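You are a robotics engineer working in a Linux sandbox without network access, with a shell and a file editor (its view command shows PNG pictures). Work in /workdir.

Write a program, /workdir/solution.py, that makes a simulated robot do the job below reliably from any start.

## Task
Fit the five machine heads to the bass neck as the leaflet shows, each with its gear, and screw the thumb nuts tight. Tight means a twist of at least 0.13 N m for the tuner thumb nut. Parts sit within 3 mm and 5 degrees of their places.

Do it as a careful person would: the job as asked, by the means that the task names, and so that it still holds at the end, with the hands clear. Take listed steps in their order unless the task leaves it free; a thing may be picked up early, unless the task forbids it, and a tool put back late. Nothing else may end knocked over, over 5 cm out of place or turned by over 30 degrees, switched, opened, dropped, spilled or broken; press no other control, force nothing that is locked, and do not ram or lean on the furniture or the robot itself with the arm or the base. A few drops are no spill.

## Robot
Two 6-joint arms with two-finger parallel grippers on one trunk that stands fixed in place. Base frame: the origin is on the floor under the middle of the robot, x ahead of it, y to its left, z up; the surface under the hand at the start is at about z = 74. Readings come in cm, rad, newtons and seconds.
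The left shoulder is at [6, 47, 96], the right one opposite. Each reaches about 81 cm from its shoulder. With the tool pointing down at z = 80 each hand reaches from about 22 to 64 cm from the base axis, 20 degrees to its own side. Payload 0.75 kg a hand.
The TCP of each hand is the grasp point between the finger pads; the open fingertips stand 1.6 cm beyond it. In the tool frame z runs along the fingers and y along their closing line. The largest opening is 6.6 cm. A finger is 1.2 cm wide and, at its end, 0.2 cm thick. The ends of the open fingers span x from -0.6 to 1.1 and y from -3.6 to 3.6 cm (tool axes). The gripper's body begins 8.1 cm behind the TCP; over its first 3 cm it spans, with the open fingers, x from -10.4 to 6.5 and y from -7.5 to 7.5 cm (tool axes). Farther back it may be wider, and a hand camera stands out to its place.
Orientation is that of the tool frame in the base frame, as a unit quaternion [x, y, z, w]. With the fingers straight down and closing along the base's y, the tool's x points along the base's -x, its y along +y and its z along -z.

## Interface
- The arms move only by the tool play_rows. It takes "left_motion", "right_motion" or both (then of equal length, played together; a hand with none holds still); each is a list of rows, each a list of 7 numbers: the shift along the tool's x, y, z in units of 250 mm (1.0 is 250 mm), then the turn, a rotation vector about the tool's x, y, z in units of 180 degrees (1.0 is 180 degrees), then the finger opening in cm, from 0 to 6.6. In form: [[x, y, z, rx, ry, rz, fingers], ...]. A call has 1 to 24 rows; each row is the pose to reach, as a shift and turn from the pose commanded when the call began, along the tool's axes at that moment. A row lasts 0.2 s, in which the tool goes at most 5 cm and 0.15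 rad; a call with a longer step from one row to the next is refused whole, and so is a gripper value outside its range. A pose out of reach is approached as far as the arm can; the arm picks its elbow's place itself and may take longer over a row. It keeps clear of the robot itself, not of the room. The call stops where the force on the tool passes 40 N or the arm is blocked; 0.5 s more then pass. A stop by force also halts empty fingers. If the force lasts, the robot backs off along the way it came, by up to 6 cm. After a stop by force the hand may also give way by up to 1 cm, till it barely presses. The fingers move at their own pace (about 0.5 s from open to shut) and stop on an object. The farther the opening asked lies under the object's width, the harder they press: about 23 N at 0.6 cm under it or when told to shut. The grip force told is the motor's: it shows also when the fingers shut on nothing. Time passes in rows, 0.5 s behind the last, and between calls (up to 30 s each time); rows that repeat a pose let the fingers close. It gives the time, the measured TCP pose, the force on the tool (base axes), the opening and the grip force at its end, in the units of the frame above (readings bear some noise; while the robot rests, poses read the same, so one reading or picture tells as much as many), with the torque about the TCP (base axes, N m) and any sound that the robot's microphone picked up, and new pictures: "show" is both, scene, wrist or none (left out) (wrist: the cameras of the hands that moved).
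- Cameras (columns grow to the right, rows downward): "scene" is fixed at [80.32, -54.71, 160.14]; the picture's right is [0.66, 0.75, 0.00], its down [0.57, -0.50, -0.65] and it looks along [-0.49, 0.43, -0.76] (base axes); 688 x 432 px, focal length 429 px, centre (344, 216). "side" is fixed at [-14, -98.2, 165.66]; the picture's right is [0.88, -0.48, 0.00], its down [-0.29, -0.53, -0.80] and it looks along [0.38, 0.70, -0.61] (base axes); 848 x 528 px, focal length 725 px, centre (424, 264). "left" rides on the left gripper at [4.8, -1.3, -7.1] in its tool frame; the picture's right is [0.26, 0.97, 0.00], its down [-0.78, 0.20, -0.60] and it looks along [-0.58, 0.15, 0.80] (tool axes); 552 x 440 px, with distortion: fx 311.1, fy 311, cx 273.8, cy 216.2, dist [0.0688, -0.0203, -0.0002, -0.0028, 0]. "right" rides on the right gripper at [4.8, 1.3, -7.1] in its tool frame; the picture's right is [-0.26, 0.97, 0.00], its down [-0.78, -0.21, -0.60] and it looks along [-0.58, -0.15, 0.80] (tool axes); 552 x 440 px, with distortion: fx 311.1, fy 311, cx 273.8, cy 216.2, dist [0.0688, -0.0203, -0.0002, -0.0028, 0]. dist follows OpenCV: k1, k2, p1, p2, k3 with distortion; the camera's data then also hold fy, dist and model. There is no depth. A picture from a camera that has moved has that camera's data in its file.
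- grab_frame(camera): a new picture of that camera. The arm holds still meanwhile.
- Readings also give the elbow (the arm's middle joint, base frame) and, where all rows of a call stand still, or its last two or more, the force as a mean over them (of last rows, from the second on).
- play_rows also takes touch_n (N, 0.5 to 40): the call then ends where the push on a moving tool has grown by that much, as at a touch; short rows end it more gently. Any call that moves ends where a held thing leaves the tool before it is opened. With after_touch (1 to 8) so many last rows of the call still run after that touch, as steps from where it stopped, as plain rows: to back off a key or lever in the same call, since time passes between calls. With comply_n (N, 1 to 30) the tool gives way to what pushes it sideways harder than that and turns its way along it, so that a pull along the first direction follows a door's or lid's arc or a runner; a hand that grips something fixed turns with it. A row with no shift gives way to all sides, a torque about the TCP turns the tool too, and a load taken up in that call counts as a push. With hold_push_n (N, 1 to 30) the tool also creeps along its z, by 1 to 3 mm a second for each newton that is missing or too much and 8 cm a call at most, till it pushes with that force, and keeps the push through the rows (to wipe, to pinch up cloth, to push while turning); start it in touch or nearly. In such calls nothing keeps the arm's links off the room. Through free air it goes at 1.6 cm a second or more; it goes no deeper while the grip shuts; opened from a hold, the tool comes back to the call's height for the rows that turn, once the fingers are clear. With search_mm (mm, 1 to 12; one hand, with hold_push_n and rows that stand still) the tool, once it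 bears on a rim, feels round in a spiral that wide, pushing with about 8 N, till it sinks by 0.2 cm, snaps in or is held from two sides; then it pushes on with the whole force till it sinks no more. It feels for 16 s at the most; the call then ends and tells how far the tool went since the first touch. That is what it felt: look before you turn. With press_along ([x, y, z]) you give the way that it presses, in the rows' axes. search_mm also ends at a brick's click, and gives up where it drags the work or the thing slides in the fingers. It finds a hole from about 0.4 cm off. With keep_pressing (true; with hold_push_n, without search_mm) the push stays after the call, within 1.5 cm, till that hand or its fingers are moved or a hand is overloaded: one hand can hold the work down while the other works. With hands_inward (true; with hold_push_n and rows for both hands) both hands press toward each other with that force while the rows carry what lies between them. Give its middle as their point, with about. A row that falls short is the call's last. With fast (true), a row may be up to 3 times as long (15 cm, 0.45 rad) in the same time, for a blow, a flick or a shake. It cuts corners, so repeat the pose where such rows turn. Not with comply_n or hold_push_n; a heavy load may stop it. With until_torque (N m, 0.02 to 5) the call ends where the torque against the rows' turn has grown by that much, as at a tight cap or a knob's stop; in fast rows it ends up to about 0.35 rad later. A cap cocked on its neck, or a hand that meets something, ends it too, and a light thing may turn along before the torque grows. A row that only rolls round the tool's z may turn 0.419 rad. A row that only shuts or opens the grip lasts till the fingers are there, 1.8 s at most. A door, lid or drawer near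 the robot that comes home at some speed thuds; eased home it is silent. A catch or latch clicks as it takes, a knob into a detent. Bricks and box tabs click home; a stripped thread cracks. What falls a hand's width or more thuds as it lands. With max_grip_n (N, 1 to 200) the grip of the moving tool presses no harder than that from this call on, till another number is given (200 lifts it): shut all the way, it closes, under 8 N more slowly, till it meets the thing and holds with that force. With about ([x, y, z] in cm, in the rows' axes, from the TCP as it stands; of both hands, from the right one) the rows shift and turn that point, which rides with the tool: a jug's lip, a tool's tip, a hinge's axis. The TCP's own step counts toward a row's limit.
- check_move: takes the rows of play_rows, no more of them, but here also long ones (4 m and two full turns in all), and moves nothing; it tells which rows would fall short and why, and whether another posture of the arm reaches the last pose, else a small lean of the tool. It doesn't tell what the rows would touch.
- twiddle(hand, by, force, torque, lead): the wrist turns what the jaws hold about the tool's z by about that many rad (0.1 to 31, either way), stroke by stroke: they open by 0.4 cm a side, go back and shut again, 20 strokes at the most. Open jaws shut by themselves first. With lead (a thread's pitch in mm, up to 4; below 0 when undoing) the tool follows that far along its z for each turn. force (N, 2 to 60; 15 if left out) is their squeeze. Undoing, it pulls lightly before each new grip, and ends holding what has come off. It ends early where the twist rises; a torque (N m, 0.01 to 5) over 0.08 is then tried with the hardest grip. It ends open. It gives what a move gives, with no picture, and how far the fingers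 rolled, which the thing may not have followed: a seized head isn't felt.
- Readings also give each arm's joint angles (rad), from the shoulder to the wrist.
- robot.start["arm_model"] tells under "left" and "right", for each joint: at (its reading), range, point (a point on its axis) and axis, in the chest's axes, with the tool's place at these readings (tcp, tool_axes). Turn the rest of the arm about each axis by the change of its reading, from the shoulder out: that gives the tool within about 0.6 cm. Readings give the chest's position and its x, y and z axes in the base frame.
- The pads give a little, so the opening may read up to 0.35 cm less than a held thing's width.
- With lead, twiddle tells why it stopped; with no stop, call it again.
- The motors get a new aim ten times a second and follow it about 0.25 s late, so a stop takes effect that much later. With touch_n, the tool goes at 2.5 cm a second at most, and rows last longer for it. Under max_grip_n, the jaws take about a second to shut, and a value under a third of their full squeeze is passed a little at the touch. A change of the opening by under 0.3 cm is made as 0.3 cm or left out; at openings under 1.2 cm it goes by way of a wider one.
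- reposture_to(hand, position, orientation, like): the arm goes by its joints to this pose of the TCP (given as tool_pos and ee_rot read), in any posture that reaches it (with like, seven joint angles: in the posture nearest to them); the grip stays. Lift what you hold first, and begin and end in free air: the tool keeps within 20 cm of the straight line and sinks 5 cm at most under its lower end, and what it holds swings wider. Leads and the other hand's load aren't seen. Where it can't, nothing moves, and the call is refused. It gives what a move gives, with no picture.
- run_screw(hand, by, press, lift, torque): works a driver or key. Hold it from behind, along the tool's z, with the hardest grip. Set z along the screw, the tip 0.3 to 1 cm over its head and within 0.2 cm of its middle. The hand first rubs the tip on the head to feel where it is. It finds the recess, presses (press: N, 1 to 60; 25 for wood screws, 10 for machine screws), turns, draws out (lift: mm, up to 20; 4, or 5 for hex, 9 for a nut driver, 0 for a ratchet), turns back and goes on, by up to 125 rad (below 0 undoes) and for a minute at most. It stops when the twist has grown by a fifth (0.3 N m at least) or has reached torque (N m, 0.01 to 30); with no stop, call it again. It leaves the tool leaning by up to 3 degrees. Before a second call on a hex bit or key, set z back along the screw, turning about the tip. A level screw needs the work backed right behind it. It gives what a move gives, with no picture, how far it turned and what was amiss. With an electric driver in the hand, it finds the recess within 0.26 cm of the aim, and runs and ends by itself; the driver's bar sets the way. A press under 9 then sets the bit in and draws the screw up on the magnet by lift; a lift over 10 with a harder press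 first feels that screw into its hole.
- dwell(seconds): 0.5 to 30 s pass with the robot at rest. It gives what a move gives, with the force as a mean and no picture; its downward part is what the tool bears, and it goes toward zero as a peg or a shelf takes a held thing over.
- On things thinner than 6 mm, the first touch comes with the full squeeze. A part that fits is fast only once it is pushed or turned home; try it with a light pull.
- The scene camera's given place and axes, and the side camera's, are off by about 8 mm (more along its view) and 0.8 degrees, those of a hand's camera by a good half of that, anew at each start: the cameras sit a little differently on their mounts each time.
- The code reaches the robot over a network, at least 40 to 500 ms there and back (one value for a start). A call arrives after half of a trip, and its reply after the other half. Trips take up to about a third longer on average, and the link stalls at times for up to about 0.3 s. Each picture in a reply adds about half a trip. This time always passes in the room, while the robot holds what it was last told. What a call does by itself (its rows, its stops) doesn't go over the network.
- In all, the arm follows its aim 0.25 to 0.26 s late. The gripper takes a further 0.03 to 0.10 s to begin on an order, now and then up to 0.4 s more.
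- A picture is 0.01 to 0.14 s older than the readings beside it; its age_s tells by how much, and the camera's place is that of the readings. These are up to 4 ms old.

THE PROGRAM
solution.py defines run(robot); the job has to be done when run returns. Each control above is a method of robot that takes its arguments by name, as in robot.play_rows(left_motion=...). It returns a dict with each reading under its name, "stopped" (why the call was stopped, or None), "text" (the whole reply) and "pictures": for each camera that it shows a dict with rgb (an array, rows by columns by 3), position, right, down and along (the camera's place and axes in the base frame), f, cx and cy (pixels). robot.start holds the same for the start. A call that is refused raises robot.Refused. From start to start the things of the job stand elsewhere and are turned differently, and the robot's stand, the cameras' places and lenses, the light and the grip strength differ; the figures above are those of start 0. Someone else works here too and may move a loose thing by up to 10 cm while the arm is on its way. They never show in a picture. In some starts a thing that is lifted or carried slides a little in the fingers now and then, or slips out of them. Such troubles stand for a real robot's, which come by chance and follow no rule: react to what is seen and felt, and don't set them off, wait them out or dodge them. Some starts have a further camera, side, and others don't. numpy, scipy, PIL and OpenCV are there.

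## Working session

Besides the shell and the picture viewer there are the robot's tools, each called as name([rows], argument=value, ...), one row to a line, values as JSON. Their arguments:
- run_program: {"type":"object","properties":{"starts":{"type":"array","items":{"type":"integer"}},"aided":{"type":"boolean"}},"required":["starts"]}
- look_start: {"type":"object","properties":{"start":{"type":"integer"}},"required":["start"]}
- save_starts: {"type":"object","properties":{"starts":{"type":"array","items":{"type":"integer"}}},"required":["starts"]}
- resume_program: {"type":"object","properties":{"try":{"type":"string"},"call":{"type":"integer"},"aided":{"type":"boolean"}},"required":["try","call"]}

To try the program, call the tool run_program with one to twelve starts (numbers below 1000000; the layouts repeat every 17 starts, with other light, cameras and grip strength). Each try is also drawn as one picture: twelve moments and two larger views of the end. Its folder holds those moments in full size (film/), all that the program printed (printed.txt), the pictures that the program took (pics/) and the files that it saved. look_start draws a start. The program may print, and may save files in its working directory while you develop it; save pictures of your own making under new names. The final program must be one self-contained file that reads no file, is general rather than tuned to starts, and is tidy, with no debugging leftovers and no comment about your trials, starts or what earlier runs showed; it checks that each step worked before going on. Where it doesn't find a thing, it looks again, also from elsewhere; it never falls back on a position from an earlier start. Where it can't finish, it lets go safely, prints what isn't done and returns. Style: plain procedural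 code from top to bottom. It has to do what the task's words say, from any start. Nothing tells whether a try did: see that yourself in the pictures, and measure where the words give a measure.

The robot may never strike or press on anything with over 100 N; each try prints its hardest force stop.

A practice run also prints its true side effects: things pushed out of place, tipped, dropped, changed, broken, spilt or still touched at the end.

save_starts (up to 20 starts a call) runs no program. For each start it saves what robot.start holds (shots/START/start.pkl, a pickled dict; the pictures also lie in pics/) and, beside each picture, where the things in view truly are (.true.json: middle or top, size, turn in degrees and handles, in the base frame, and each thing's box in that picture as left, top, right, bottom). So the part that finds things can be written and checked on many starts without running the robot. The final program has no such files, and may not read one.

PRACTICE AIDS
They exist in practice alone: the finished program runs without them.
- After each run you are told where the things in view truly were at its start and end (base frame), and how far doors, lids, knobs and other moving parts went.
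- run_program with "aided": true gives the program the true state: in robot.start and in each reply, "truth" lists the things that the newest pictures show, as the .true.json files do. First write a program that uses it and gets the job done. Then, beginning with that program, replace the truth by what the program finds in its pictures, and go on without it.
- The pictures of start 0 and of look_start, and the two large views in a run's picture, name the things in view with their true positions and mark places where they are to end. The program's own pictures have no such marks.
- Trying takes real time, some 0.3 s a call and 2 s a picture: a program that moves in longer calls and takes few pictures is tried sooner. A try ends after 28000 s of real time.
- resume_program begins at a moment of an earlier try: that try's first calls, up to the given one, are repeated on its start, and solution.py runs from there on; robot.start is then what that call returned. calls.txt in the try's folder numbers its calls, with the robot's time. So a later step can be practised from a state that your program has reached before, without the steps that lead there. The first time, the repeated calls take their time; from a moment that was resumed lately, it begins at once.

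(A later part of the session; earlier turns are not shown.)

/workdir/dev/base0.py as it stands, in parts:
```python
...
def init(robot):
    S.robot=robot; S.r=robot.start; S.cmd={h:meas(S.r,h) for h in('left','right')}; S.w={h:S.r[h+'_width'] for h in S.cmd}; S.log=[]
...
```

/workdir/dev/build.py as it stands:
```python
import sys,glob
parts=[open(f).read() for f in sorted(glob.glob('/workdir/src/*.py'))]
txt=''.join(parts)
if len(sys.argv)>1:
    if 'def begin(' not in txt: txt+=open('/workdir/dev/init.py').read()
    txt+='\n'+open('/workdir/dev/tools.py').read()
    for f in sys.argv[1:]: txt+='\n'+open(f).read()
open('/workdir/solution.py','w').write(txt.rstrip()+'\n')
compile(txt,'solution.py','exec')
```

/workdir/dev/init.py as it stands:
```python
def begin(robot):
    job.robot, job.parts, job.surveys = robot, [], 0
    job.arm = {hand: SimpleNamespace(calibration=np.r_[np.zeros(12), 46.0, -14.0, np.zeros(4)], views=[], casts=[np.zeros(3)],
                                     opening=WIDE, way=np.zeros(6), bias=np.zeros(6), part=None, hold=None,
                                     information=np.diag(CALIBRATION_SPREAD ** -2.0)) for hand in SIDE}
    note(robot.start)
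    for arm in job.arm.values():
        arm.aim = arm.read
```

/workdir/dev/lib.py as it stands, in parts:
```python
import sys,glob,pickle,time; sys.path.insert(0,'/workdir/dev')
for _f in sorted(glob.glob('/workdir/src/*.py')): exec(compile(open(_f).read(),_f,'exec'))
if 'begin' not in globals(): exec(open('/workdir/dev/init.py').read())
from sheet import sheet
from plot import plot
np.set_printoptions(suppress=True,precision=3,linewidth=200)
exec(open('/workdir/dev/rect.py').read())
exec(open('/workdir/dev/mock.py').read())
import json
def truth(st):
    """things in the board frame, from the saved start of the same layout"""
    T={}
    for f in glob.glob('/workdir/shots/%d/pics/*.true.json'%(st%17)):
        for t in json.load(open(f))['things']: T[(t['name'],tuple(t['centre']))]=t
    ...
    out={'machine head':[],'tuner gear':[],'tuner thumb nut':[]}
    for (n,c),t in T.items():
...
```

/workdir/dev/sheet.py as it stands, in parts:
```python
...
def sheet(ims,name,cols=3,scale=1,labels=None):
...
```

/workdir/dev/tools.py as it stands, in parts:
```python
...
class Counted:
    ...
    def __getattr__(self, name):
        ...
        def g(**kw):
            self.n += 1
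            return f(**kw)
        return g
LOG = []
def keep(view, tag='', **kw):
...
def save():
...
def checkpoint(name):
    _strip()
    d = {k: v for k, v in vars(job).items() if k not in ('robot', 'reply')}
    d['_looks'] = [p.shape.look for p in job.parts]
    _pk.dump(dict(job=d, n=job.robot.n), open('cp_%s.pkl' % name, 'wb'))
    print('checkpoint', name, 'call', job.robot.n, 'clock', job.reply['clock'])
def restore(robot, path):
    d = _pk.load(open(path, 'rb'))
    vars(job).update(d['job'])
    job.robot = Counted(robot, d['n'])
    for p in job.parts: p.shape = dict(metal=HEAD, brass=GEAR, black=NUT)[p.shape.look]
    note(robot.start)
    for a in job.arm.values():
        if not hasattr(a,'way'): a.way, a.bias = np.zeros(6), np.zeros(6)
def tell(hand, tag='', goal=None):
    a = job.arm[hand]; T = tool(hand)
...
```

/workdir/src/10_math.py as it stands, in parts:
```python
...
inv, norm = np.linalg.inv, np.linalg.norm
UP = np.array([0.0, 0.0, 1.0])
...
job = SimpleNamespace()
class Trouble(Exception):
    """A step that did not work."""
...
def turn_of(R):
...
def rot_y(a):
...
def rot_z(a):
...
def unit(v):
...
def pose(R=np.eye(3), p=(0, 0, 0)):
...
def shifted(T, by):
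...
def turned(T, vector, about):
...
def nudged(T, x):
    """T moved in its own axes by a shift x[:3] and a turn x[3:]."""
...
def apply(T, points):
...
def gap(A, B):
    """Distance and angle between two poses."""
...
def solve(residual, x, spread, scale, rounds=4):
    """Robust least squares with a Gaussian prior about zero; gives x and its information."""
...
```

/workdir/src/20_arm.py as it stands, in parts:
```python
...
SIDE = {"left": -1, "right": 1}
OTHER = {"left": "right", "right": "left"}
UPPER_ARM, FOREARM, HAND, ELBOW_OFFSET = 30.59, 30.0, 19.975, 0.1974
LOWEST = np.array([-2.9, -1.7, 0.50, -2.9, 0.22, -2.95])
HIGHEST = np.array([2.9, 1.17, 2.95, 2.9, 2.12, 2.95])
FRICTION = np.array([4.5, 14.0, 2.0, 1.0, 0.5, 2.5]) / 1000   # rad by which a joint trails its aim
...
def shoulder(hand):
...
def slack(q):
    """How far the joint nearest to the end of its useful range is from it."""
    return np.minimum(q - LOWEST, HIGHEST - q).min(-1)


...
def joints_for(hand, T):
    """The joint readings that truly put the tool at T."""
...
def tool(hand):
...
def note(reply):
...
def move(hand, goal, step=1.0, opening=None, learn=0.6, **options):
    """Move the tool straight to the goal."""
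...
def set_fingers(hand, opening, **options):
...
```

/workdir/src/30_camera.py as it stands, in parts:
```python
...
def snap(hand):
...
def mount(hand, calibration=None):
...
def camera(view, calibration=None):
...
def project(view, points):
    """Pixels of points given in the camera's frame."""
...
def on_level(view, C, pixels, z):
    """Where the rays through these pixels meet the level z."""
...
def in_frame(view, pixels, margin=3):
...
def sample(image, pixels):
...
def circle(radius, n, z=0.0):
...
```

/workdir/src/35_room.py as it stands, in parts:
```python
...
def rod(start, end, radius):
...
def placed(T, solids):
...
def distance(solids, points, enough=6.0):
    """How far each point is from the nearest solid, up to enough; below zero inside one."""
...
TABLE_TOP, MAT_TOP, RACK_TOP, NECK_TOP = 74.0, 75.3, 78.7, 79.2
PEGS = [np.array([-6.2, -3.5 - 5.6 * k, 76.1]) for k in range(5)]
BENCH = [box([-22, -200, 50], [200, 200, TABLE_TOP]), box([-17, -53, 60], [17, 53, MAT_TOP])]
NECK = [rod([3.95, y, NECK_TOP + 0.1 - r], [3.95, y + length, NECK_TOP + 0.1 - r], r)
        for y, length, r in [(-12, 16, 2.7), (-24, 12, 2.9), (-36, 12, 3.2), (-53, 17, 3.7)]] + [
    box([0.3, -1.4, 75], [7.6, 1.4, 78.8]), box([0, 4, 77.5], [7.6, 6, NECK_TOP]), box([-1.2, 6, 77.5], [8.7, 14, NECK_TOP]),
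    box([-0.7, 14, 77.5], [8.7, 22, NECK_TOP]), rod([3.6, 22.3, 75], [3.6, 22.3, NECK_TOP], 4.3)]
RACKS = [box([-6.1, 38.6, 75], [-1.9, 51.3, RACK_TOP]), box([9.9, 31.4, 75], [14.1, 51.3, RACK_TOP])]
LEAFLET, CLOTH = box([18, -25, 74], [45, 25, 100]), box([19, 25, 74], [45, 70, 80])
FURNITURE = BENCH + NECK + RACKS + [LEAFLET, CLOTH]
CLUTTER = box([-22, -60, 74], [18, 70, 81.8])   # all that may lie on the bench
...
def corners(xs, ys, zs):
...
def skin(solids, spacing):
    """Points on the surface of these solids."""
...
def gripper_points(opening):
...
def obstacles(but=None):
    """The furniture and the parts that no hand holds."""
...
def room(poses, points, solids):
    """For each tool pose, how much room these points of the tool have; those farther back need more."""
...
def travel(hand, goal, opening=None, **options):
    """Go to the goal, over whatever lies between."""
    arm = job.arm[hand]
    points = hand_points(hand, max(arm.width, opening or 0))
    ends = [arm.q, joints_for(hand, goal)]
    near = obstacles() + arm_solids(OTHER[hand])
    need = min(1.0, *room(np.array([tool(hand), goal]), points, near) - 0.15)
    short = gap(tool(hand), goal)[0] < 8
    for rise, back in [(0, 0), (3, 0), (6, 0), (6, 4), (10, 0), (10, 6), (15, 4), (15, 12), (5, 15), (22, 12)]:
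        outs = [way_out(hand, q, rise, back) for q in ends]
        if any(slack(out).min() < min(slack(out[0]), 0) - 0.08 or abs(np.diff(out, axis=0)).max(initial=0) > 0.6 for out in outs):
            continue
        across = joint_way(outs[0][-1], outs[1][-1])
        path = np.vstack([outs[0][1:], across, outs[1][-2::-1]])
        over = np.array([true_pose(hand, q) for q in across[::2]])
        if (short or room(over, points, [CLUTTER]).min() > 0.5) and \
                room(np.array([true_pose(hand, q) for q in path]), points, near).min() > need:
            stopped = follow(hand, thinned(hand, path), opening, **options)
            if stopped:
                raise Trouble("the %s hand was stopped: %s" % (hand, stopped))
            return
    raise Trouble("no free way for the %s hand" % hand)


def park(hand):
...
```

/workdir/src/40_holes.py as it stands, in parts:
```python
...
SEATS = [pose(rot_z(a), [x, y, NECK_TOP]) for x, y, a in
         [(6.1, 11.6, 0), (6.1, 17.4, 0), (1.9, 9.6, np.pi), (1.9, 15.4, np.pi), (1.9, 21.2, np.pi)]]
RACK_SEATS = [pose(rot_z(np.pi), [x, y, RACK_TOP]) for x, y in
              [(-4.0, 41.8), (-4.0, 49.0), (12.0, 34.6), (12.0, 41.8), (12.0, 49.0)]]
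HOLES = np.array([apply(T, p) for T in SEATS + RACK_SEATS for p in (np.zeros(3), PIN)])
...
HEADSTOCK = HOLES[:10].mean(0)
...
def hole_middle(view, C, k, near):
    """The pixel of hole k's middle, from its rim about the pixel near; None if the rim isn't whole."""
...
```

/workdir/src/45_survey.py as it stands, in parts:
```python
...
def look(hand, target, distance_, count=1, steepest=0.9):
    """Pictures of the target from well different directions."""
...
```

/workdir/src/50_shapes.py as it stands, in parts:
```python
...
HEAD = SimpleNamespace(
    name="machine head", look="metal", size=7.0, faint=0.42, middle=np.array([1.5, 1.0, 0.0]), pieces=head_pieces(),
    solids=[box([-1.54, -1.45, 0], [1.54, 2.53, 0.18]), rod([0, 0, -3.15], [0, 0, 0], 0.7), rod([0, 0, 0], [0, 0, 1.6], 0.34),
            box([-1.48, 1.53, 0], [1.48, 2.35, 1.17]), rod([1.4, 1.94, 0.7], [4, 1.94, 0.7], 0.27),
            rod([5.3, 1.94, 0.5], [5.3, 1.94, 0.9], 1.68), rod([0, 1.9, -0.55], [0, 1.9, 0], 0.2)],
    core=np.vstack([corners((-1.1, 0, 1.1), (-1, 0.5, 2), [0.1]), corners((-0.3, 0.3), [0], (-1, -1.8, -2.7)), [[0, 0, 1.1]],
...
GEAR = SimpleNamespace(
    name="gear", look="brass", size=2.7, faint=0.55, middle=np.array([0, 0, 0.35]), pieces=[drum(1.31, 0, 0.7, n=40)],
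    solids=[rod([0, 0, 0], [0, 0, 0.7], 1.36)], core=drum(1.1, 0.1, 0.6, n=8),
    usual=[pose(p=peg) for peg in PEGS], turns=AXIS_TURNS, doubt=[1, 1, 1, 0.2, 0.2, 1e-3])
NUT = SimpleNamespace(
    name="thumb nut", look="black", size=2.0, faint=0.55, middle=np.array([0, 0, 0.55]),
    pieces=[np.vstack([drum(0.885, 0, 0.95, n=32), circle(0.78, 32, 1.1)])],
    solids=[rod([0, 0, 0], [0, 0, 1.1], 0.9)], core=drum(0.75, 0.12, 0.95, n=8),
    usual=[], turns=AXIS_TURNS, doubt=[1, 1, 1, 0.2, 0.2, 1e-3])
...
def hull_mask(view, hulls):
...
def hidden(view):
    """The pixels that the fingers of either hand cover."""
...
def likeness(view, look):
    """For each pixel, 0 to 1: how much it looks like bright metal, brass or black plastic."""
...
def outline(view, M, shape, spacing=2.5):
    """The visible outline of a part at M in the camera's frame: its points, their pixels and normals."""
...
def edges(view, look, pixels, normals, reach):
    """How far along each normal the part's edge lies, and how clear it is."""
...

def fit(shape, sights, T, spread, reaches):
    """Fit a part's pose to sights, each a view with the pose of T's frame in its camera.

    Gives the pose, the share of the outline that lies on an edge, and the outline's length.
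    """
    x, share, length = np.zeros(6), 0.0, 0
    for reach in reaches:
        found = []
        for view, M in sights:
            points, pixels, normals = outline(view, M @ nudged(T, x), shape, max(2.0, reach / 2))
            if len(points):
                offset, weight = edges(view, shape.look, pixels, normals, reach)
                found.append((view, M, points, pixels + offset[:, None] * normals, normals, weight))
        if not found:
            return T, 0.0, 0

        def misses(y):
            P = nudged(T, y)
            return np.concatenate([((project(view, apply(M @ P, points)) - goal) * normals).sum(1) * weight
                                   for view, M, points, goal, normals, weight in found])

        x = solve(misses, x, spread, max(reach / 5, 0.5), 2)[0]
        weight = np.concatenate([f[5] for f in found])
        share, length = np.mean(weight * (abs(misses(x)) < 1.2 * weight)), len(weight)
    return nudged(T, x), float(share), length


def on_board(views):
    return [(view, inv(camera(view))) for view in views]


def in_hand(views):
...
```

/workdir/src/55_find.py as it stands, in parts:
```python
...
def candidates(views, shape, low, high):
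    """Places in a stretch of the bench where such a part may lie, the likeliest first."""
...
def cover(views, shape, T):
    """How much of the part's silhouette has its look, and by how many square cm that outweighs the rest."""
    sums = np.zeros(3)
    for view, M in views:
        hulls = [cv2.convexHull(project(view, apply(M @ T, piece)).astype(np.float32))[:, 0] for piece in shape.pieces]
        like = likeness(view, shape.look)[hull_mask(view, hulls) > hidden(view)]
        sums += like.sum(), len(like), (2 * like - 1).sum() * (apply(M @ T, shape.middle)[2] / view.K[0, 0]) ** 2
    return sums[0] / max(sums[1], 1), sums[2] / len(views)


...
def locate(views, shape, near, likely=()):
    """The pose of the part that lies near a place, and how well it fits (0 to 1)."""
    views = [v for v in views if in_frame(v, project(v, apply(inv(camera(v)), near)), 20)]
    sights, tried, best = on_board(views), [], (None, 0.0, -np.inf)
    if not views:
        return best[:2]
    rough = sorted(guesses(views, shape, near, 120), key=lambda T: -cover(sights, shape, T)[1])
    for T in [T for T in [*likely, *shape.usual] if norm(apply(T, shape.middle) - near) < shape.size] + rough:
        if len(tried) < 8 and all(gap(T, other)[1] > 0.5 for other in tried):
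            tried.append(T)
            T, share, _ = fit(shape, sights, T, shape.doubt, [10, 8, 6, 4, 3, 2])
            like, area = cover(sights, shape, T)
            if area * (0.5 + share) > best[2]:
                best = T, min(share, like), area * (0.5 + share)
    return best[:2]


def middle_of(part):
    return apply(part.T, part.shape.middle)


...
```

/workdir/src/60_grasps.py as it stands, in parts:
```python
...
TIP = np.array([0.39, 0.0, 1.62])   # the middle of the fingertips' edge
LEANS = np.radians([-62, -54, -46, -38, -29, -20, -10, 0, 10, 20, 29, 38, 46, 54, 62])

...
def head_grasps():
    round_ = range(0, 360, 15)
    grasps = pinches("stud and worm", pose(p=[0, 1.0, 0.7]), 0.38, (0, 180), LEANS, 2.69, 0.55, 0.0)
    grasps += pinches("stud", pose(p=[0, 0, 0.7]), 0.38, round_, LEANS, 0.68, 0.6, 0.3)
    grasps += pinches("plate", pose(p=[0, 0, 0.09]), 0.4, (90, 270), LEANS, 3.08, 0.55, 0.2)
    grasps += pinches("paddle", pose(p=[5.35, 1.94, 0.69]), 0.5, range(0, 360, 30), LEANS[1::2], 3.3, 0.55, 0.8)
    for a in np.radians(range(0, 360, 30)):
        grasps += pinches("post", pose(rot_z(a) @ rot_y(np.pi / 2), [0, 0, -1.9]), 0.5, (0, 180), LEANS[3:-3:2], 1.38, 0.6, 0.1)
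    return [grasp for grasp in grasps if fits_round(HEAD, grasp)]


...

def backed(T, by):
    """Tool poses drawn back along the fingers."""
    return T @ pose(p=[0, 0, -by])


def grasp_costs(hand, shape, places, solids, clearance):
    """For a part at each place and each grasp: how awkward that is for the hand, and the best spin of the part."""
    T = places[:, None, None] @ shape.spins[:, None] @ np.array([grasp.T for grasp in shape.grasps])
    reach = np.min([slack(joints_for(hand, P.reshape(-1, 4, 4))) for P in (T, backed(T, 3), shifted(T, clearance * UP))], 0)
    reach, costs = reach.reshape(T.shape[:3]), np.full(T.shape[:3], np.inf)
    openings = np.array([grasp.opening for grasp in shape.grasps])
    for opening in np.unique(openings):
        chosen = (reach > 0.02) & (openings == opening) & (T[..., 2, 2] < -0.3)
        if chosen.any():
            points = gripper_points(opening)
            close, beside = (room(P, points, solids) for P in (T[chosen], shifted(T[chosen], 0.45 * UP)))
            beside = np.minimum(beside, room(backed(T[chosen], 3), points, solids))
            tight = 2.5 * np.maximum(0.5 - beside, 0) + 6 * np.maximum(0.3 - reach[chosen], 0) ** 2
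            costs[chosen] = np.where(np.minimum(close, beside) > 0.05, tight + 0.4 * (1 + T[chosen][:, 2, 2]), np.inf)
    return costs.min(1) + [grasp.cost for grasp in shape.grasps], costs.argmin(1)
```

```bash
cd /workdir && python3 - <<'E'
def sub(p,a,b):
    s=open(p).read(); assert s.count(a)==1,(p,a,s.count(a)); open(p,'w').write(s.replace(a,b))
sub('src/20_arm.py','''LOWEST = np.array([-2.9, -1.7, 0.50, -2.9, 0.22, -2.95])
HIGHEST = np.array([2.9, 1.17, 2.95, 2.9, 2.12, 2.95])''','''LOWEST = np.array([-2.95, -1.7, 0.42, -2.95, 0.16, -2.98])
HIGHEST = np.array([2.95, 1.2, 2.98, 2.95, 2.14, 2.98])''')
sub('src/20_arm.py','''    return np.minimum(q - LOWEST, HIGHEST - q).min(-1)''','''    return (np.minimum(q - LOWEST, HIGHEST - q) * [1, 1.5, 1, 1, 1, 1]).min(-1)''')
sub('src/35_room.py','''min(slack(out[0]), 0) - 0.08 or''','''min(slack(out[0]) - 0.01, 0) or''')
sub('src/35_room.py','''FURNITURE = BENCH + NECK + RACKS + [LEAFLET, CLOTH]''','''FURNITURE = BENCH + NECK + RACKS + [LEAFLET, CLOTH] + [rod(peg - UP, peg + 0.6 * UP, 0.5) for peg in PEGS]''')
sub('src/40_holes.py','[(6.1, 11.6, 0), (6.1, 17.4, 0),','[(6.1, 17.4, 0), (6.1, 11.6, 0),')
s=open('src/50_shapes.py').read()
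a=s.index('def fit('); b=s.index('def on_board')
s=s[:a]+'''def fit(shape, sights, T, spread, reaches, frame=None):
    """Fit a part's pose to sights, each a view with the pose of T's frame in its camera.

    The spread holds for shifts and turns in the given frame, or else in the part's own. The last unknown is by how
    many pixels the picture widens the part. Gives the pose and the share of the outline that lies on an edge.
    """
    frame = T if frame is None else frame
    x, share, inner = np.zeros(7), 0.0, inv(frame) @ T
    for reach in reaches:
        found = []
        for view, M in sights:
            points, pixels, normals = outline(view, M @ nudged(frame, x) @ inner, shape, max(2.0, reach / 2))
            if len(points):
                offset, weight = edges(view, shape.look, pixels, normals, reach)
                found.append((view, M, points, pixels + offset[:, None] * normals, normals, weight))
        if not found:
            return T, 0.0

        def misses(y):
            P = nudged(frame, y) @ inner
            return np.concatenate([(((project(view, apply(M @ P, points)) - goal) * normals).sum(1) + y[6]) * weight
                                   for view, M, points, goal, normals, weight in found])

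        x = solve(misses, x, [*spread, 0.3], max(reach / 5, 0.5), 2)[0]
        weight = np.concatenate([f[5] for f in found])
        share = np.mean(weight * (abs(misses(x)) < 1.2 * weight))
    return nudged(frame, x) @ inner, float(share)


def silhouette(view, M, shape):
    """The pixels that a part at M in the camera's frame covers."""
    return hull_mask(view, [cv2.convexHull(project(view, apply(M, piece)).astype(np.float32))[:, 0] for piece in shape.pieces])


'''+s[b:]
open('src/50_shapes.py','w').write(s)
sub('src/55_find.py','''        hulls = [cv2.convexHull(project(view, apply(M @ T, piece)).astype(np.float32))[:, 0] for piece in shape.pieces]
        like = likeness(view, shape.look)[hull_mask(view, hulls) > hidden(view)]''','''        like = likeness(view, shape.look)[silhouette(view, M @ T, shape) > hidden(view)]''')
sub('src/55_find.py','T, share, _ = fit(','T, share = fit(')
E
cat > /tmp/a.py <<'E'
exec(open('/workdir/dev/lib.py').read())
ims=[];lab=[]
for run in ['024_start10','024_start15']:
    d=pickle.load(open('runs/%s/log.pkl'%run,'rb')); job.arm=d['arm']
    for e in d['log']:
        if e['shape']=='brass':
            v=e['view']; p=project(v,apply(inv(e['C']),apply(e['H'],GEAR.middle))).astype(int)
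            im=cv2.copyMakeBorder(v.rgb,70,70,70,70,0)[p[1]+10:p[1]+130,p[0]+10:p[0]+130]
            ims.append(cv2.resize(im,None,fx=1.6,fy=1.6,interpolation=cv2.INTER_CUBIC)); lab.append(run[-2:]+' %d'%e['n'])
sheet(ims[:12],'v/a.png',6,labels=lab); print(len(ims))
E
python3 /tmp/a.py
```

```text
15
```

View /workdir/v/a.png

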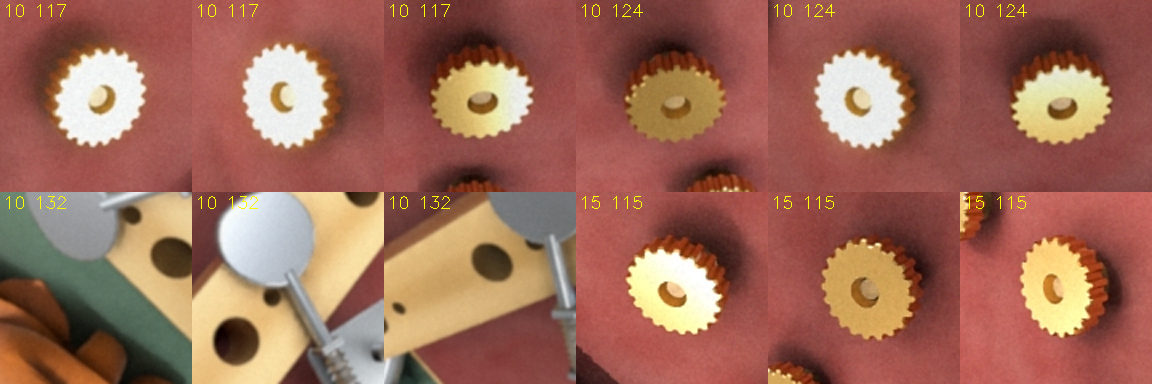

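```bash
cd /workdir && python3 - <<'E'
def sub(p,a,b):
    s=open(p).read(); assert s.count(a)==1,(p,a,s.count(a)); open(p,'w').write(s.replace(a,b))
sub('src/35_room.py','rod(peg - UP, peg + 0.6 * UP, 0.5)','rod(peg - UP, peg + 0.3 * UP, 0.6)')
s=open('src/55_find.py').read()
a=s.index('def middle_of')
s=s[:a]+'''def ground(place):
    return MAT_TOP if distance(BENCH[1:], place * [1, 1, 0] + 70 * UP) < 0.01 else TABLE_TOP


def shows_hole(views, T, z):
    """Above zero if the pictures show a hole in the nut's end at z, below zero if they show none."""
    vote = 0.0
    for view, M in on_board(views):
        facing = -unit(apply(M @ T, [0, 0, z])) @ (M @ T)[:3, 2] * np.sign(z - NUT.middle[2])
        bright = view.rgb.mean(2, dtype=np.float32) + 3
        inner, outer = (np.median(sample(bright, project(view, apply(M @ T, circle(r, 16, z)))[None])) for r in (0.12, 0.52))
        vote += max(facing - 0.2, 0) * (0.82 - inner / outer)
    return vote


def settled(views, shape, T):
    """A gear or nut stands level if it nearly does, and the right way up or not as its hole shows."""
    if shape is HEAD:
        return T
    over = turned(np.eye(4), [np.pi, 0, 0], shape.middle)
    T = T @ over if T[2, 2] < 0 else T
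    if T[2, 2] > (0.9 if shape is NUT else 0.98):
        level = pose(p=apply(T, shape.middle) - shape.middle)
        T = fit(shape, on_board(views), level, [1, 1, 1, 1e-3, 1e-3, 1e-3], [4, 3, 2])[0]
        for z in (ground(T[:3, 3]), PEGS[0][2]):
            if abs(T[2, 3] - z) < 0.25:
                T[2, 3] = z
                T = fit(shape, on_board(views), T, [1, 1, 1e-3, 1e-3, 1e-3, 1e-3], [2])[0]
    return T @ over if shape is NUT and shows_hole(views, T, 1.1) > shows_hole(views, T, 0) else T


def middle_of(part):
    return apply(part.T, part.shape.middle)


def nearer_hand(place):
    return min(SIDE, key=lambda hand: norm((shoulder(hand) - job.arm[hand].calibration[12:15] - place)[:2]))


def overlaps(shape, T, parts):
    solids = [s for p in parts for s in placed(p.T, p.shape.solids)]
    return bool(solids) and np.mean(distance(solids, apply(T, shape.core)) < 0.35) > 0.15


def loose(shape):
    return [part for part in job.parts if part.shape is shape and part.seat is None]


def forget(parts):
    job.parts = [part for part in job.parts if all(part is not gone for gone in parts)]


def list_parts(views, shape, low, high, least):
    """Add the parts of this shape that the pictures show in a stretch of the bench and that aren't listed yet."""
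    tried = []
    for _ in range(2):
        places = [p for p in candidates(views, shape, low, high) if all(norm(p - old) > 0.5 for old in tried)][:12]
        tried += places
        for T, quality in sorted([locate(views, shape, p) for p in places], key=lambda found: -found[1]):
            if quality > least and not overlaps(shape, T, job.parts):
                job.parts.append(SimpleNamespace(shape=shape, T=T, quality=quality, seat=None))


def survey(shapes):
    """Look over the whole bench, each time from other places, and list the loose parts of these shapes anew."""
    views, again = [], job.surveys > 0
    job.surveys += 1
    for x, y in [(-10, 4), (-10, -12), (-10, -28), (10, -28), (10, -12), (10, 4),
                 (10, 21), (-10, 20), (-10, 37), (-10, 54), (8, 56), (9, 39)]:
        target = np.array([x, y, MAT_TOP + 1]) + again * job.random.uniform(-4, 4, 3) * [1, 1, 0]
        try:
            views += look(nearer_hand(target), target, 30, 1, 0.7 if again else 0.45)
        except Trouble as trouble:
            print("Skipped a view:", trouble)
    for shape in shapes:
        forget(loose(shape))
        list_parts(views, shape, (-23, -48), (20, 72), shape.faint)


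def inspect(part):
    """Take a close look at a loose part and at the heads around it. If it isn't there, it is struck off the list."""
    shape, near = part.shape, middle_of(part)
    views = look(nearer_hand(near), near, 19 if shape is HEAD else 14, 3)
    T, part.quality = locate(views, shape, near, [part.T])
    if part.quality < shape.clear or overlaps(shape, T, [other for other in job.parts if other.seat is not None]):
        forget([part])
        raise Trouble("no %s lies where one was seen" % shape.name)
    part.T = settled(views, shape, T)
    forget([other for other in job.parts if other is not part and other.seat is None and overlaps(other.shape, other.T, [part])])
    if shape is HEAD:
        list_parts(views, HEAD, near[:2] - 9, near[:2] + 9, HEAD.faint)


def past_others(view, part):
    """The view with those parts blanked out that may stand in front of this one."""
    mask, M = hidden(view), inv(camera(view))
    for other in job.parts:
        if other is not part and middle_of(other)[2] > middle_of(part)[2] - 0.2 and norm(middle_of(other) - middle_of(part)) < 12:
            mask = mask | cv2.dilate(silhouette(view, M @ other.T, other.shape), np.ones((9, 9), np.uint8))
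    return SimpleNamespace(**{**vars(view), "maps": {**view.maps, "hidden": mask}})


def refit(part, views, spread, reaches=(6, 4, 3, 2)):
    """The part's pose as these pictures have it, and whether they show it at all. The spread is in the board's axes."""
    sights = on_board([past_others(view, part) for view in views])
    T, share = fit(part.shape, sights, part.T, spread, reaches, pose(p=middle_of(part)))
    return T, min(share, cover(sights, part.shape, T)[0])
'''
open('src/55_find.py','w').write(s)
sub('src/50_shapes.py','size=7.0, faint=0.42,','size=7.0, faint=0.38, clear=0.48,')
sub('src/50_shapes.py','size=2.7, faint=0.55,','size=2.7, faint=0.5, clear=0.5,')
sub('src/50_shapes.py','size=2.0, faint=0.55,','size=2.0, faint=0.55, clear=0.55,')

s=open('src/60_grasps.py').read()
s=s.replace("LEANS = np.radians([-62, -54, -46, -38, -29, -20, -10, 0, 10, 20, 29, 38, 46, 54, 62])","LEANS = np.radians([-62, -58, -54, -50, -46, -41, -35, -28, -20, -10, 0, 10, 20, 28, 35, 41, 46, 50, 54, 58, 62])")
s=s.replace("round_ = range(0, 360, 15)","round_ = np.arange(0, 360, 7.5)")
s=s.replace("LEANS[1::2], 3.3","LEANS[4:-4:2], 3.3").replace("LEANS[3:-3:2], 1.38","LEANS[4:-4:2], 1.38")
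a=s.index('def grasp_costs')
s=s[:a]+'''def grasp_costs(hand, grasps, places, solids, rise):
    """How awkward each grasp is on a part at each of these places, with room to rise; infinite if it can't be done."""
    T = places[:, None] @ np.array([grasp.T for grasp in grasps])
    reach = np.min([slack(joints_for(hand, P.reshape(-1, 4, 4))) for P in (T, backed(T, 3), shifted(T, rise * UP))], 0)
    reach, costs = reach.reshape(T.shape[:2]), np.full(T.shape[:2], np.inf)
    openings = np.array([grasp.opening for grasp in grasps])
    for opening in np.unique(openings):
        chosen = (reach > 0.01) & (openings == opening) & (T[..., 2, 2] < -0.4)
        if chosen.any():
            P, points = T[chosen], gripper_points(opening)
            beside = np.minimum(room(shifted(P, 0.4 * UP), points, solids), room(backed(P, 3), points, solids))
            tight = 2.5 * np.maximum(0.45 - beside, 0) + 8 * np.maximum(0.3 - reach[chosen], 0) ** 2 + 0.4 * (1 + P[:, 2, 2])
            costs[chosen] = np.where(np.minimum(room(P, points, solids), beside) > 0.05, tight, np.inf)
    return costs + [grasp.cost for grasp in grasps]


def resting_places(part):
    """Poses in which the part can lie free on the mat between the two arms."""
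    shape, solids, places = part.shape, obstacles(part)[len(BENCH):], []
    for x, y, _ in corners((-12, -9), (4, 10, 16, 22, 28), [0]):
        for R in shape.rests:
            low = (np.vstack(shape.pieces) @ R[2]).min()
            places.append(pose(R, ([x, y, 0] - R @ shape.middle) * [1, 1, 0] + (MAT_TOP - low) * UP))
    places = np.array(places)
    points = skin(shape.solids, 1.0) @ np.swapaxes(places[:, :3, :3], 1, 2) + places[:, None, :3, 3]
    places = places[(distance(solids, points).min(1) > 1.2) & (points[..., 0].min(1) > -16.5)]
    return job.random.permutation(places)[:60 if shape is HEAD else 16]


def plan(part, goal):
    """The next move of a part toward its goal: straight there, or to a place on the mat that serves better.

    Gives the hand, the grasp, the part's pose before and after as the grasp has them, and whether that is the goal.
    """
    shape, solids = part.shape, obstacles(part)
    choices = [(hand, grasp) for hand in SIDE for grasp in shape.grasps]

    def costs(places, chosen, rise):
        variants = (places[:, None] @ shape.spins).reshape(-1, 4, 4)
        groups = [(hand, [choices[k][1] for k in chosen if choices[k][0] == hand]) for hand in SIDE]
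        table = np.hstack([grasp_costs(hand, grasps, variants, solids, rise) for hand, grasps in groups if grasps])
        table = table.reshape(len(places), len(shape.spins), -1)
        return table.min(1), table.argmin(1)

    def doubts(chosen):
        return np.array([sum(0.7 * (hand == choices[k][0]) * (gap(T, part.T @ shape.spins[spins[0, k]] @ choices[k][1].T) < np.array([2, 0.35])).all()
                             for hand, T in job.failed) for k in chosen])

    places, chosen = np.array([part.T, goal]), np.arange(len(choices))
    table, spins = costs(places, chosen, shape.rise)
    table[0] += doubts(chosen)
    if table.sum(0).min() > 1.6 and np.isfinite(table[0]).any():
        usable = [job.random.permutation(np.nonzero(np.isfinite(row))[0])[:110] for row in table]
        chosen = np.unique(np.concatenate([*usable, [table.sum(0).argmin()]]))
        rests = resting_places(part)
        more = costs(shifted(rests, 0.1 * UP), chosen, 3) if len(rests) else (np.zeros((0, len(chosen))), np.zeros((0, len(chosen)), int))
        places, table, spins = np.vstack([places, rests]), np.vstack([table[:, chosen], more[0]]), np.vstack([spins[:, chosen], more[1]])
    to_go = np.r_[np.inf, 0, np.full(len(places) - 2, 30.0)]
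    for _ in range(3):
        onward = (table + to_go[:, None]).min(0)
        to_go[2:] = np.minimum(to_go[2:], 0.6 + (table[2:] + onward).min(1))
    total = table[0] + table + to_go[:, None]
    place, k = np.unravel_index(total.argmin(), total.shape)
    if not np.isfinite(total[place, k]):
        raise Trouble("no hand can get hold of the %s" % shape.name)
    hand, grasp = choices[chosen[k]]
    return SimpleNamespace(hand=hand, grasp=grasp, start=part.T @ shape.spins[spins[0, k]], cost=total[place, k],
                           end=places[place] @ shape.spins[spins[place, k]], last=place == 1)
'''
s=s.replace('''

def backed(''','''LYING = Rotation.align_vectors([UP], [[0.1, -0.844, 0.527]])[0].as_matrix()
HEAD.rests = [rot_z(a) @ LYING for a in np.radians(range(0, 360, 20))]
GEAR.rests = [np.eye(3)]
NUT.rests = [np.eye(3)] * 3 + [rot_z(a) @ rot_y(np.pi / 2) for a in np.radians(range(0, 360, 45))]
HEAD.rise, GEAR.rise, NUT.rise = 4.0, 2.2, 2.0


def backed(''',1)
open('src/60_grasps.py','w').write(s)
s=open('dev/init.py').read()
s=s.replace("job.robot, job.parts, job.surveys = robot, [], 0","job.robot, job.parts, job.surveys, job.failed, job.random = robot, [], 0, [], np.random.default_rng(0)")
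open('dev/init.py','w').write(s)
E
cat > /tmp/a.py <<'E'
import time; t0=time.time()
exec(open('/workdir/dev/lib.py').read())
print('import',time.time()-t0, len(HEAD.grasps))
d=pickle.load(open('runs/024_start15/log.pkl','rb')); job.arm=d['arm']; job.parts=[]; job.failed=[]; job.random=np.random.default_rng(0)
P=lambda shape,T,seat=None: SimpleNamespace(shape=shape,T=T,seat=seat)
def say(m): return '%s %s l%.0f c%.1f%s'%(m.hand[0],m.grasp.name,np.degrees(np.arcsin(m.grasp.T[2,0])),m.cost,'' if m.last else ' >(%.0f,%.0f)'%tuple(m.end[:2,3]))
def chain(part,goal):
    out=[]
    for _ in range(4):
        try: m=plan(part,goal)
        except Trouble as e: out.append('FAIL'); break
        out.append(say(m)); part.T=m.end
        if m.last: break
    return ' | '.join(out)
for st in map(int,sys.argv[1:]):
    tr,B=truth(st)
    for a in job.arm.values(): a.calibration=np.r_[np.zeros(12),*B,np.zeros(4)]
    job.parts=[]; print(st,B); t0=time.time()
    for k,(c,t,y) in enumerate(sorted(tr['metal'],key=lambda t:t[0][1])):
        R=rot_z(np.radians(y))@LYING; T=pose(R,c-R@[2.67,1.08,-0.8]); T[2,3]=ground(c)+2.15
        if t<10: T=RACK_SEATS[2+k%2]
        p=P(HEAD,T); job.parts.append(p); print('  H',k,c.round(0),chain(p,SEATS[k])); p.T=SEATS[k]
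    for k in range(5):
        p=P(GEAR,pose(p=PEGS[k])); job.parts.append(p); g=pose(p=SEATS[k][:3,3]+0.17*UP); print('  G',k,chain(p,shifted(g,0.3*UP))); p.T=g
    for k,(c,t,y) in enumerate(tr['black']):
        R=rot_y(-np.radians(t)); p=P(NUT,pose(R,c+0.05*UP-R@NUT.middle)); job.parts.append(p); g=pose(p=SEATS[k][:3,3]+0.87*UP); print('  N',k,c.round(0),chain(p,shifted(g,0.5*UP))); p.T=g
    print('  %.0f s'%(time.time()-t0))
E
cp /tmp/a.py dev/feas.py; python3 dev/feas.py 12 7
```

```text
import 3.6431617736816406 581
12 (58.1, -17.5)
  H 0 [-10.  27.  76.] r stud l-20 c3.4 >(-11,9) | r stud l50 c1.9
  H 1 [-18.  33.  76.] r stud l35 c1.7
  H 2 [-15.  43.  76.] l stud l35 c2.8 >(-11,15) | r stud l35 c1.2
  H 3 [-5. 55. 75.] l stud l46 c1.3
  H 4 [11. 60. 75.] l stud l35 c1.8
  G 0 r rim l0 c30.0 >(-12,4) | r rim l0 c30.0 >(-9,4) | r rim l0 c30.0 >(-12,4) | r rim l0 c30.0 >(-12,4)
  G 1 r rim l41 c1.1
  G 2 r rim l-35 c0.5
  G 3 r rim l0 c2.0 >(-12,10) | l rim l50 c1.4
  G 4 r rim l0 c1.2 >(-12,10) | l rim l41 c0.6
  N 0 [-16. -13.  76.] r rim l-50 c1.1
  N 1 [10.  6. 76.] FAIL
  N 2 [-2. -6. 76.] r rim l-28 c0.2
  N 3 [-16. -18.  76.] r rim l-35 c0.4
  N 4 [-13. -31.  76.] r rim l-50 c1.0
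  33 s
7 (53.1, -12.5)
  H 0 [12. 31. 78.] l stud l20 c3.1 >(-11,9) | r stud l50 c1.7
  H 1 [-18.  38.  76.] l plate l-20 c2.3 >(-8,21) | r stud l41 c1.1
  H 2 [ 9. 41. 78.] l stud l35 c1.0
  H 3 [-7. 50. 78.] l stud and worm l35 c0.4
  H 4 [ 3. 53. 76.] l stud l-46 c1.1
  G 0 r rim l0 c1.4 >(-12,4) | l rim l-41 c0.8
  G 1 r rim l41 c0.7
  G 2 r rim l28 c0.3
  G 3 r rim l-41 c1.0
  G 4 r rim l0 c0.7 >(-12,10) | l rim l-20 c0.1
  N 0 [-4.  3. 76.] r rim l-50 c1.0
  N 1 [-1. -7. 76.] r rim l-35 c0.5
  N 2 [  0. -17.  76.] r rim l20 c0.8
  N 3 [-2.  7. 76.] FAIL
  N 4 [ -5. -34.  76.] r rim l-50 c1.0
  20 s
```

```bash
cd /workdir && cat > src/65_handle.py <<'E'


# ---------------------------------------------------------------- picking up and putting down

def held_pose(hand):
    return tool(hand) @ job.arm[hand].hold


def check_hold(hand):
    """Look at the part in the fingers and note how it sits there. Gives the picture."""
    arm, view = job.arm[hand], snap(hand)
    shape, sights = arm.part.shape, in_hand([view])
    arm.hold, share = fit(shape, sights, arm.hold, shape.slide, (12, 8, 6, 4, 3, 2), pose(p=TIP - 0.4 * UP))
    arm.part.T, like = held_pose(hand), cover(sights, shape, arm.hold)[0]
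    keep(view, 'hold', held=arm.hold, shape=shape.look); print('   hold share %.2f like %.2f w %.2f' % (share, like, arm.width), (inv(arm.first) @ arm.hold)[:3, 3].round(2), np.degrees(turn_of(inv(arm.first) @ arm.hold)).round(1))  # DEV
    if arm.width < arm.grasp.width - 0.55 or min(share, like) < 0.3:
        raise Trouble("the %s has slipped in the fingers" % shape.name)
    return view


def pick(part, step):
    """Close in on the part, with a last look on the way, take it and lift it."""
    hand, grasp, shape, arm = step.hand, step.grasp, part.shape, job.arm[step.hand]
    part.T = step.start
    park(OTHER[hand])
    travel(hand, backed(part.T @ grasp.T, 3), grasp.opening)
    for back in (2.0, 1.2):
        view = snap(hand)
        T, quality = refit(part, [view], shape.shift)
        keep(view, 'last', H=T, shape=shape.look); print('   last look q %.2f' % quality, (T - part.T)[:3, 3].round(2), np.degrees(gap(T, part.T)[1]).round(1))  # DEV
        if quality < 0.4 or gap(T, part.T)[0] > 0.7:
            raise Trouble("the %s no longer lies where it was seen" % shape.name)
        part.T = T
        move(hand, backed(part.T @ grasp.T, back), 0.5)
    job.failed.append((hand, part.T @ grasp.T))
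    for back in (0.5, 0.0):
        move(hand, backed(part.T @ grasp.T, back), 0.3)
    tell(hand, 'at part', part.T @ grasp.T)  # DEV
    hold, meant = inv(tool(hand)) @ part.T, inv(grasp.T)
    width = set_fingers(hand, 0, max_grip_n=200)
    tell(hand, 'shut', part.T @ grasp.T)  # DEV
    if not -0.5 < width - grasp.width < 0.15:
        raise Trouble("the fingers missed the %s" % shape.name)
    arm.part, arm.grasp, arm.hold = part, grasp, shifted(meant, (hold - meant)[:3, 3] * [1, 0, 1])
    arm.first = arm.hold  # DEV
    start = tool(hand)
    move(hand, shifted(start, shape.rise * UP), 0.5)
    check_hold(hand)
    job.failed.pop()


def let_go(hand):
    """Open the fingers and draw them back."""
    arm = job.arm[hand]
    arm.part.T, arm.part = held_pose(hand), None
    set_fingers(hand, arm.grasp.opening)
    move(hand, backed(tool(hand), 3), 0.6)


def lower(hand, place, height, learn=0.6, step=0.3):
    """Bring the held part to a height over a place. Gives the height that it got to."""
    move(hand, shifted(place, height * UP) @ inv(job.arm[hand].hold), step, learn=learn)
    tell(hand, 'lower %.2f got %s' % (height, (held_pose(hand) - place)[:3, 3].round(2)))  # DEV
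    return held_pose(hand)[2, 3] - place[2, 3]


def put_down(hand, place):
    """Lay the held part on the mat."""
    arm = job.arm[hand]
    travel(hand, shifted(place, 3 * UP) @ inv(arm.hold))
    check_hold(hand)
    lower(hand, place, 0.8, step=0.6)
    lower(hand, place, 0.05, 0)
    let_go(hand)


def hole_shift(hand, view, seat):
    """How far the holes near a seat lie from where they are thought, in a picture past the held head."""
    C, shifts = camera(view), []
    covered = cv2.dilate(silhouette(view, inv(mount(hand)) @ job.arm[hand].hold, HEAD) | hidden(view), np.ones((9, 9), np.uint8))
    for part in job.parts:
        if part.seat is not None:
            covered |= silhouette(view, inv(C) @ part.T, part.shape)
    for k, hole in enumerate(HOLES[:10]):
        pixel = project(view, apply(inv(C), hole))
        if in_frame(view, pixel, 10) and not covered[int(pixel[1]), int(pixel[0])]:
            for _ in range(2):
                pixel = None if pixel is None else hole_middle(view, C, k, pixel)
            if pixel is not None:
                shifts.append(on_level(view, C, pixel, NECK_TOP)[0] - hole)
    print('   holes', np.round(shifts, 2).tolist())  # DEV
    return np.median(shifts, 0) if shifts else np.zeros(3)


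FEELERS = np.vstack([np.zeros(3), circle(0.13, 6), circle(0.26, 10)])


def feel_in(hand, place, rim, depth):
    """Lower the held part through the height at which it may catch, trying round about until it goes in."""
    for offset in FEELERS:
        there = shifted(place, offset)
        lower(hand, there, rim + 0.25)
        if lower(hand, there, rim - depth - 0.15, 0, 0.15) < rim - depth + 0.08:
            return pose(place[:3, :3], [*held_pose(hand)[:2, 3], place[2, 3]])
    raise Trouble("the %s doesn't go in" % job.arm[hand].part.shape.name)


def insert_head(hand, place):
    """Put the post through its hole and the pin into the small one."""
    arm = job.arm[hand]
    travel(hand, shifted(place, HEAD.rise * UP) @ inv(arm.hold))
    check_hold(hand)
    lower(hand, place, 3.6)
    place = shifted(place, hole_shift(hand, check_hold(hand), place))
    feel_in(hand, place, 3.15, 0.5)
    lower(hand, place, 1.6, 0.3)
    lower(hand, place, 0.8, 0.3)
    check_hold(hand)
    for yaw in (0, 0.05, -0.05, 0.1, -0.1):
        if lower(hand, place @ pose(rot_z(yaw)), -0.1, 0, 0.15) < 0.3:
            break
    check_hold(hand)
    let_go(hand)
E
python3 - <<'E'
def sub(p,a,b):
    s=open(p).read(); assert s.count(a)==1,(p,a,s.count(a)); open(p,'w').write(s.replace(a,b))
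sub('/workdir/src/60_grasps.py','''HEAD.rise, GEAR.rise, NUT.rise = 4.0, 2.2, 2.0
''','''HEAD.rise, GEAR.rise, NUT.rise = 4.0, 2.2, 2.0
# How far a part may be from where it was seen (board's axes), and how far it may slide in the fingers (tool's axes).
HEAD.shift, HEAD.slide = [0.3, 0.3, 0.05, 0.02, 0.02, 0.03], [0.2, 0.06, 0.2, 0.15, 0.15, 0.15]
GEAR.shift = NUT.shift = [0.3, 0.3, 0.01, 0.002, 0.002, 0.002]
GEAR.slide = NUT.slide = [0.1, 0.02, 0.1, 0.005, 0.05, 0.005]
''')
sub('/workdir/dev/tools.py','''            return f(**kw)
''','''            r = f(**kw)
            if r.get('stopped') or 'out of reach' in r['text']:
                print('  !', self.n, name, ' | '.join(l for l in r['text'].split('\\n') if not any(l.startswith(p) for p in ('clock','left_','right_','chest')))[:300])
            return r
''')
sub('/workdir/dev/tools.py','''    note(robot.start)
    for a in job.arm.values():
        if not''','''    note(robot.start)
    if not hasattr(job, 'failed'): job.failed, job.random = [], np.random.default_rng(0)
    for a in job.arm.values():
        if not''')
sub('/workdir/dev/tools.py','''    _pk.dump(dict(job=d, n=job.robot.n), open(''','''    _pk.dump(dict(job=d, n=job.robot.n), open(''')
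E
cat > exp/e14.py <<'E'
def run(robot):
    restore(robot, '/workdir/runs/024_start15/cp_over.pkl')
    for a in job.arm.values(): a.views=a.views[:1]
    try:
        for k in range(2):
            part = min(loose(HEAD), key=lambda p: norm(middle_of(p) - HEADSTOCK))
            for leg in range(3):
                inspect(part)
                step = plan(part, SEATS[k])
                print('PLAN', step.hand, step.grasp.name, np.degrees(np.arcsin(step.grasp.T[2,0])).round(), step.start[:3,3].round(1), step.end[:3,3].round(1), step.cost.round(2), 'q %.2f'%part.quality)
                pick(part, step)
                if step.last:
                    insert_head(step.hand, step.end); part.seat = k
                    v = snap(step.hand); part.T = SEATS[k]; T, q = refit(part, [v], [0.3,0.3,0.3,0.05,0.05,0.05]); keep(v, 'seated', H=T)
                    print('seated', (inv(SEATS[k]) @ T)[:3,3].round(2), np.degrees(turn_of(inv(SEATS[k]) @ T)).round(1), q)
                    break
                put_down(step.hand, step.end)
    finally:
        save()
E
python3 dev/build.py exp/e14.py
```

```text
(no output)
```

resume_program(try="024_start15", call=72)

```text
start 15: the program crashed; ended at 202 s after 28 calls; force stops 0; side effects: none; picture: runs/026_start15/film.png
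truly, at the start (base frame, cm): machine head middle [55.8, 39.9, 75.2], turned 127.0 degrees; tuner gear middle [41.9, -21.0, 76.4], turned -90.0 degrees; machine head middle [50.3, 25.5, 76.5], turned 13.0 degrees; tuner gear middle [41.9, -26.6, 76.4], turned -90.0 degrees; machine head middle [52.3, 13.0, 76.5], turned -124.0 degrees; tuner gear middle [41.9, -32.2, 76.4], turned -90.0 degrees; machine head middle [44.9, 40.4, 75.2], turned 39.0 degrees; tuner gear middle [41.9, -37.8, 76.4], turned -90.0 degrees; machine head middle [35.5, 14.8, 76.5], turned -112.0 degrees; tuner gear middle [41.9, -43.4, 76.4], turned -90.0 degrees; tuner thumb nut middle [38.1, -12.7, 75.8], turned -115.0 degrees; tuner thumb nut middle [43.2, -10.9, 75.8], turned -131.0 degrees; tuner thumb nut middle [30.3, -37.0, 74.9], turned -136.0 degrees; tuner thumb nut middle [36.5, -40.0, 75.8], turned 8.0 degrees; tuner thumb nut middle [47.4, -48.5, 75.8], turned -2.0 degrees; neck work board middle [48.1, -17.5, 76.3], turned -90.0 degrees
truly, at the end (base frame, cm): machine head middle [55.8, 39.9, 75.2], turned 127.0 degrees; tuner gear middle [41.9, -21.0, 76.4], turned -90.0 degrees; machine head middle [50.3, 25.5, 76.5], turned 13.0 degrees; tuner gear middle [41.9, -26.6, 76.4], turned -90.0 degrees; machine head middle [38.8, 6.3, 76.5], turned -142.0 degrees; tuner gear middle [41.9, -32.2, 76.4], turned -90.0 degrees; machine head middle [44.9, 40.4, 75.2], turned 39.0 degrees; tuner gear middle [41.9, -37.8, 76.4], turned -90.0 degrees; machine head middle [35.5, 14.8, 76.5], turned -112.0 degrees; tuner gear middle [41.9, -43.4, 76.4], turned -90.0 degrees; tuner thumb nut middle [38.1, -12.7, 75.8], turned -115.0 degrees; tuner thumb nut middle [43.2, -10.9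, 75.8], turned -131.0 degrees; tuner thumb nut middle [30.4, -37.0, 74.9], turned -135.0 degrees; tuner thumb nut middle [36.5, -40.0, 75.8], turned 8.0 degrees; tuner thumb nut middle [47.4, -48.5, 75.8], turned -2.0 degrees; neck work board middle [48.1, -17.5, 76.3], turned -90.0 degrees
PLAN left post -90.0 [ 6.7 29.3 77.6] [-7.4 21.5 77.5] 2.37 q 0.78
   last look q 0.46 [0.02 0.05 0.04] 0.7
   last look q 0.63 [-0.03  0.1  -0.01] 0.9
86 t175 l at part at [ 6.91 31.28 77.74] F [-10.5   5.    3.5] M [-0.08  0.03 -0.06] w 2.60 g 0 miss [-0.01 -0.01  0.07] [ 0.   0.1 -0.2] 
87 t176 l shut at [ 6.94 31.27 77.74] F [-9.2  4.9  3.1] M [-0.13  0.07 -0.15] w 1.30 g 23 miss [ 0.02 -0.02  0.07] [ 0.1 -0.  -0.2] 
   hold share 0.36 like 0.74 w 1.30 [ 0.04 -0.06  0.27] [-3.6 -0.9  2.5]
   hold share 0.47 like 0.79 w 1.30 [ 0.37 -0.31  0.44] [ 4.3  2.8 12. ]
92 t185 l lower 0.80 got [-0.01  0.2   0.93] at [-6.36 23.38 78.26] F [-9.7 10.3  4.7] M [-0.15 -0.03 -0.01] w 1.30 g 23 
93 t187 l lower 0.05 got [0.13 0.09 0.49] at [-6.22 23.28 77.83] F [-8.6  9.5  9.3] M [ 0.16  0.14 -0.09] w 1.30 g 23 
  ! 100 play_rows left hand out of reach, approached as far as the arm can: row 17 (row 17: the arm would meet the robot's body; short by 1.1 cm and 0.0 rad) | left joints allow a turn about the tool's z of: [2.443, 0.0]
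Traceback (most recent call last):
  File "solution.py", line 1374, in run
    inspect(part)
    ~~~~~~~^^^^^^
  File "solution.py", line 1032, in inspect
    views = look(nearer_hand(near), near, 19 if shape is HEAD else 14, 3)
  File "solution.py", line 661, in look
    travel(hand, choices[k])
    ~~~~~~^^^^^^^^^^^^^^^^^^
  File "solution.py", line 495, in travel
    raise Trouble("the %s hand was stopped: %s" % (hand, stopped))
<run_path>.Trouble: the left hand was stopped: out of reach
```

```bash
cd /workdir && rm -f v/a.png; python3 dev/show.py 026 all 2 1; tail -3 runs/026_start15/calls.txt; ls runs/026_start15/film
```

```text
98 197.4 s play_rows
99 198.2 s play_rows
100 202.3 s play_rows
00_0s.png
01_18s.png
02_33s.png
03_51s.png
04_71s.png
05_82s.png
06_99s.png
07_111s.png
08_134s.png
09_163s.png
10_182s.png
11_202s.png
```

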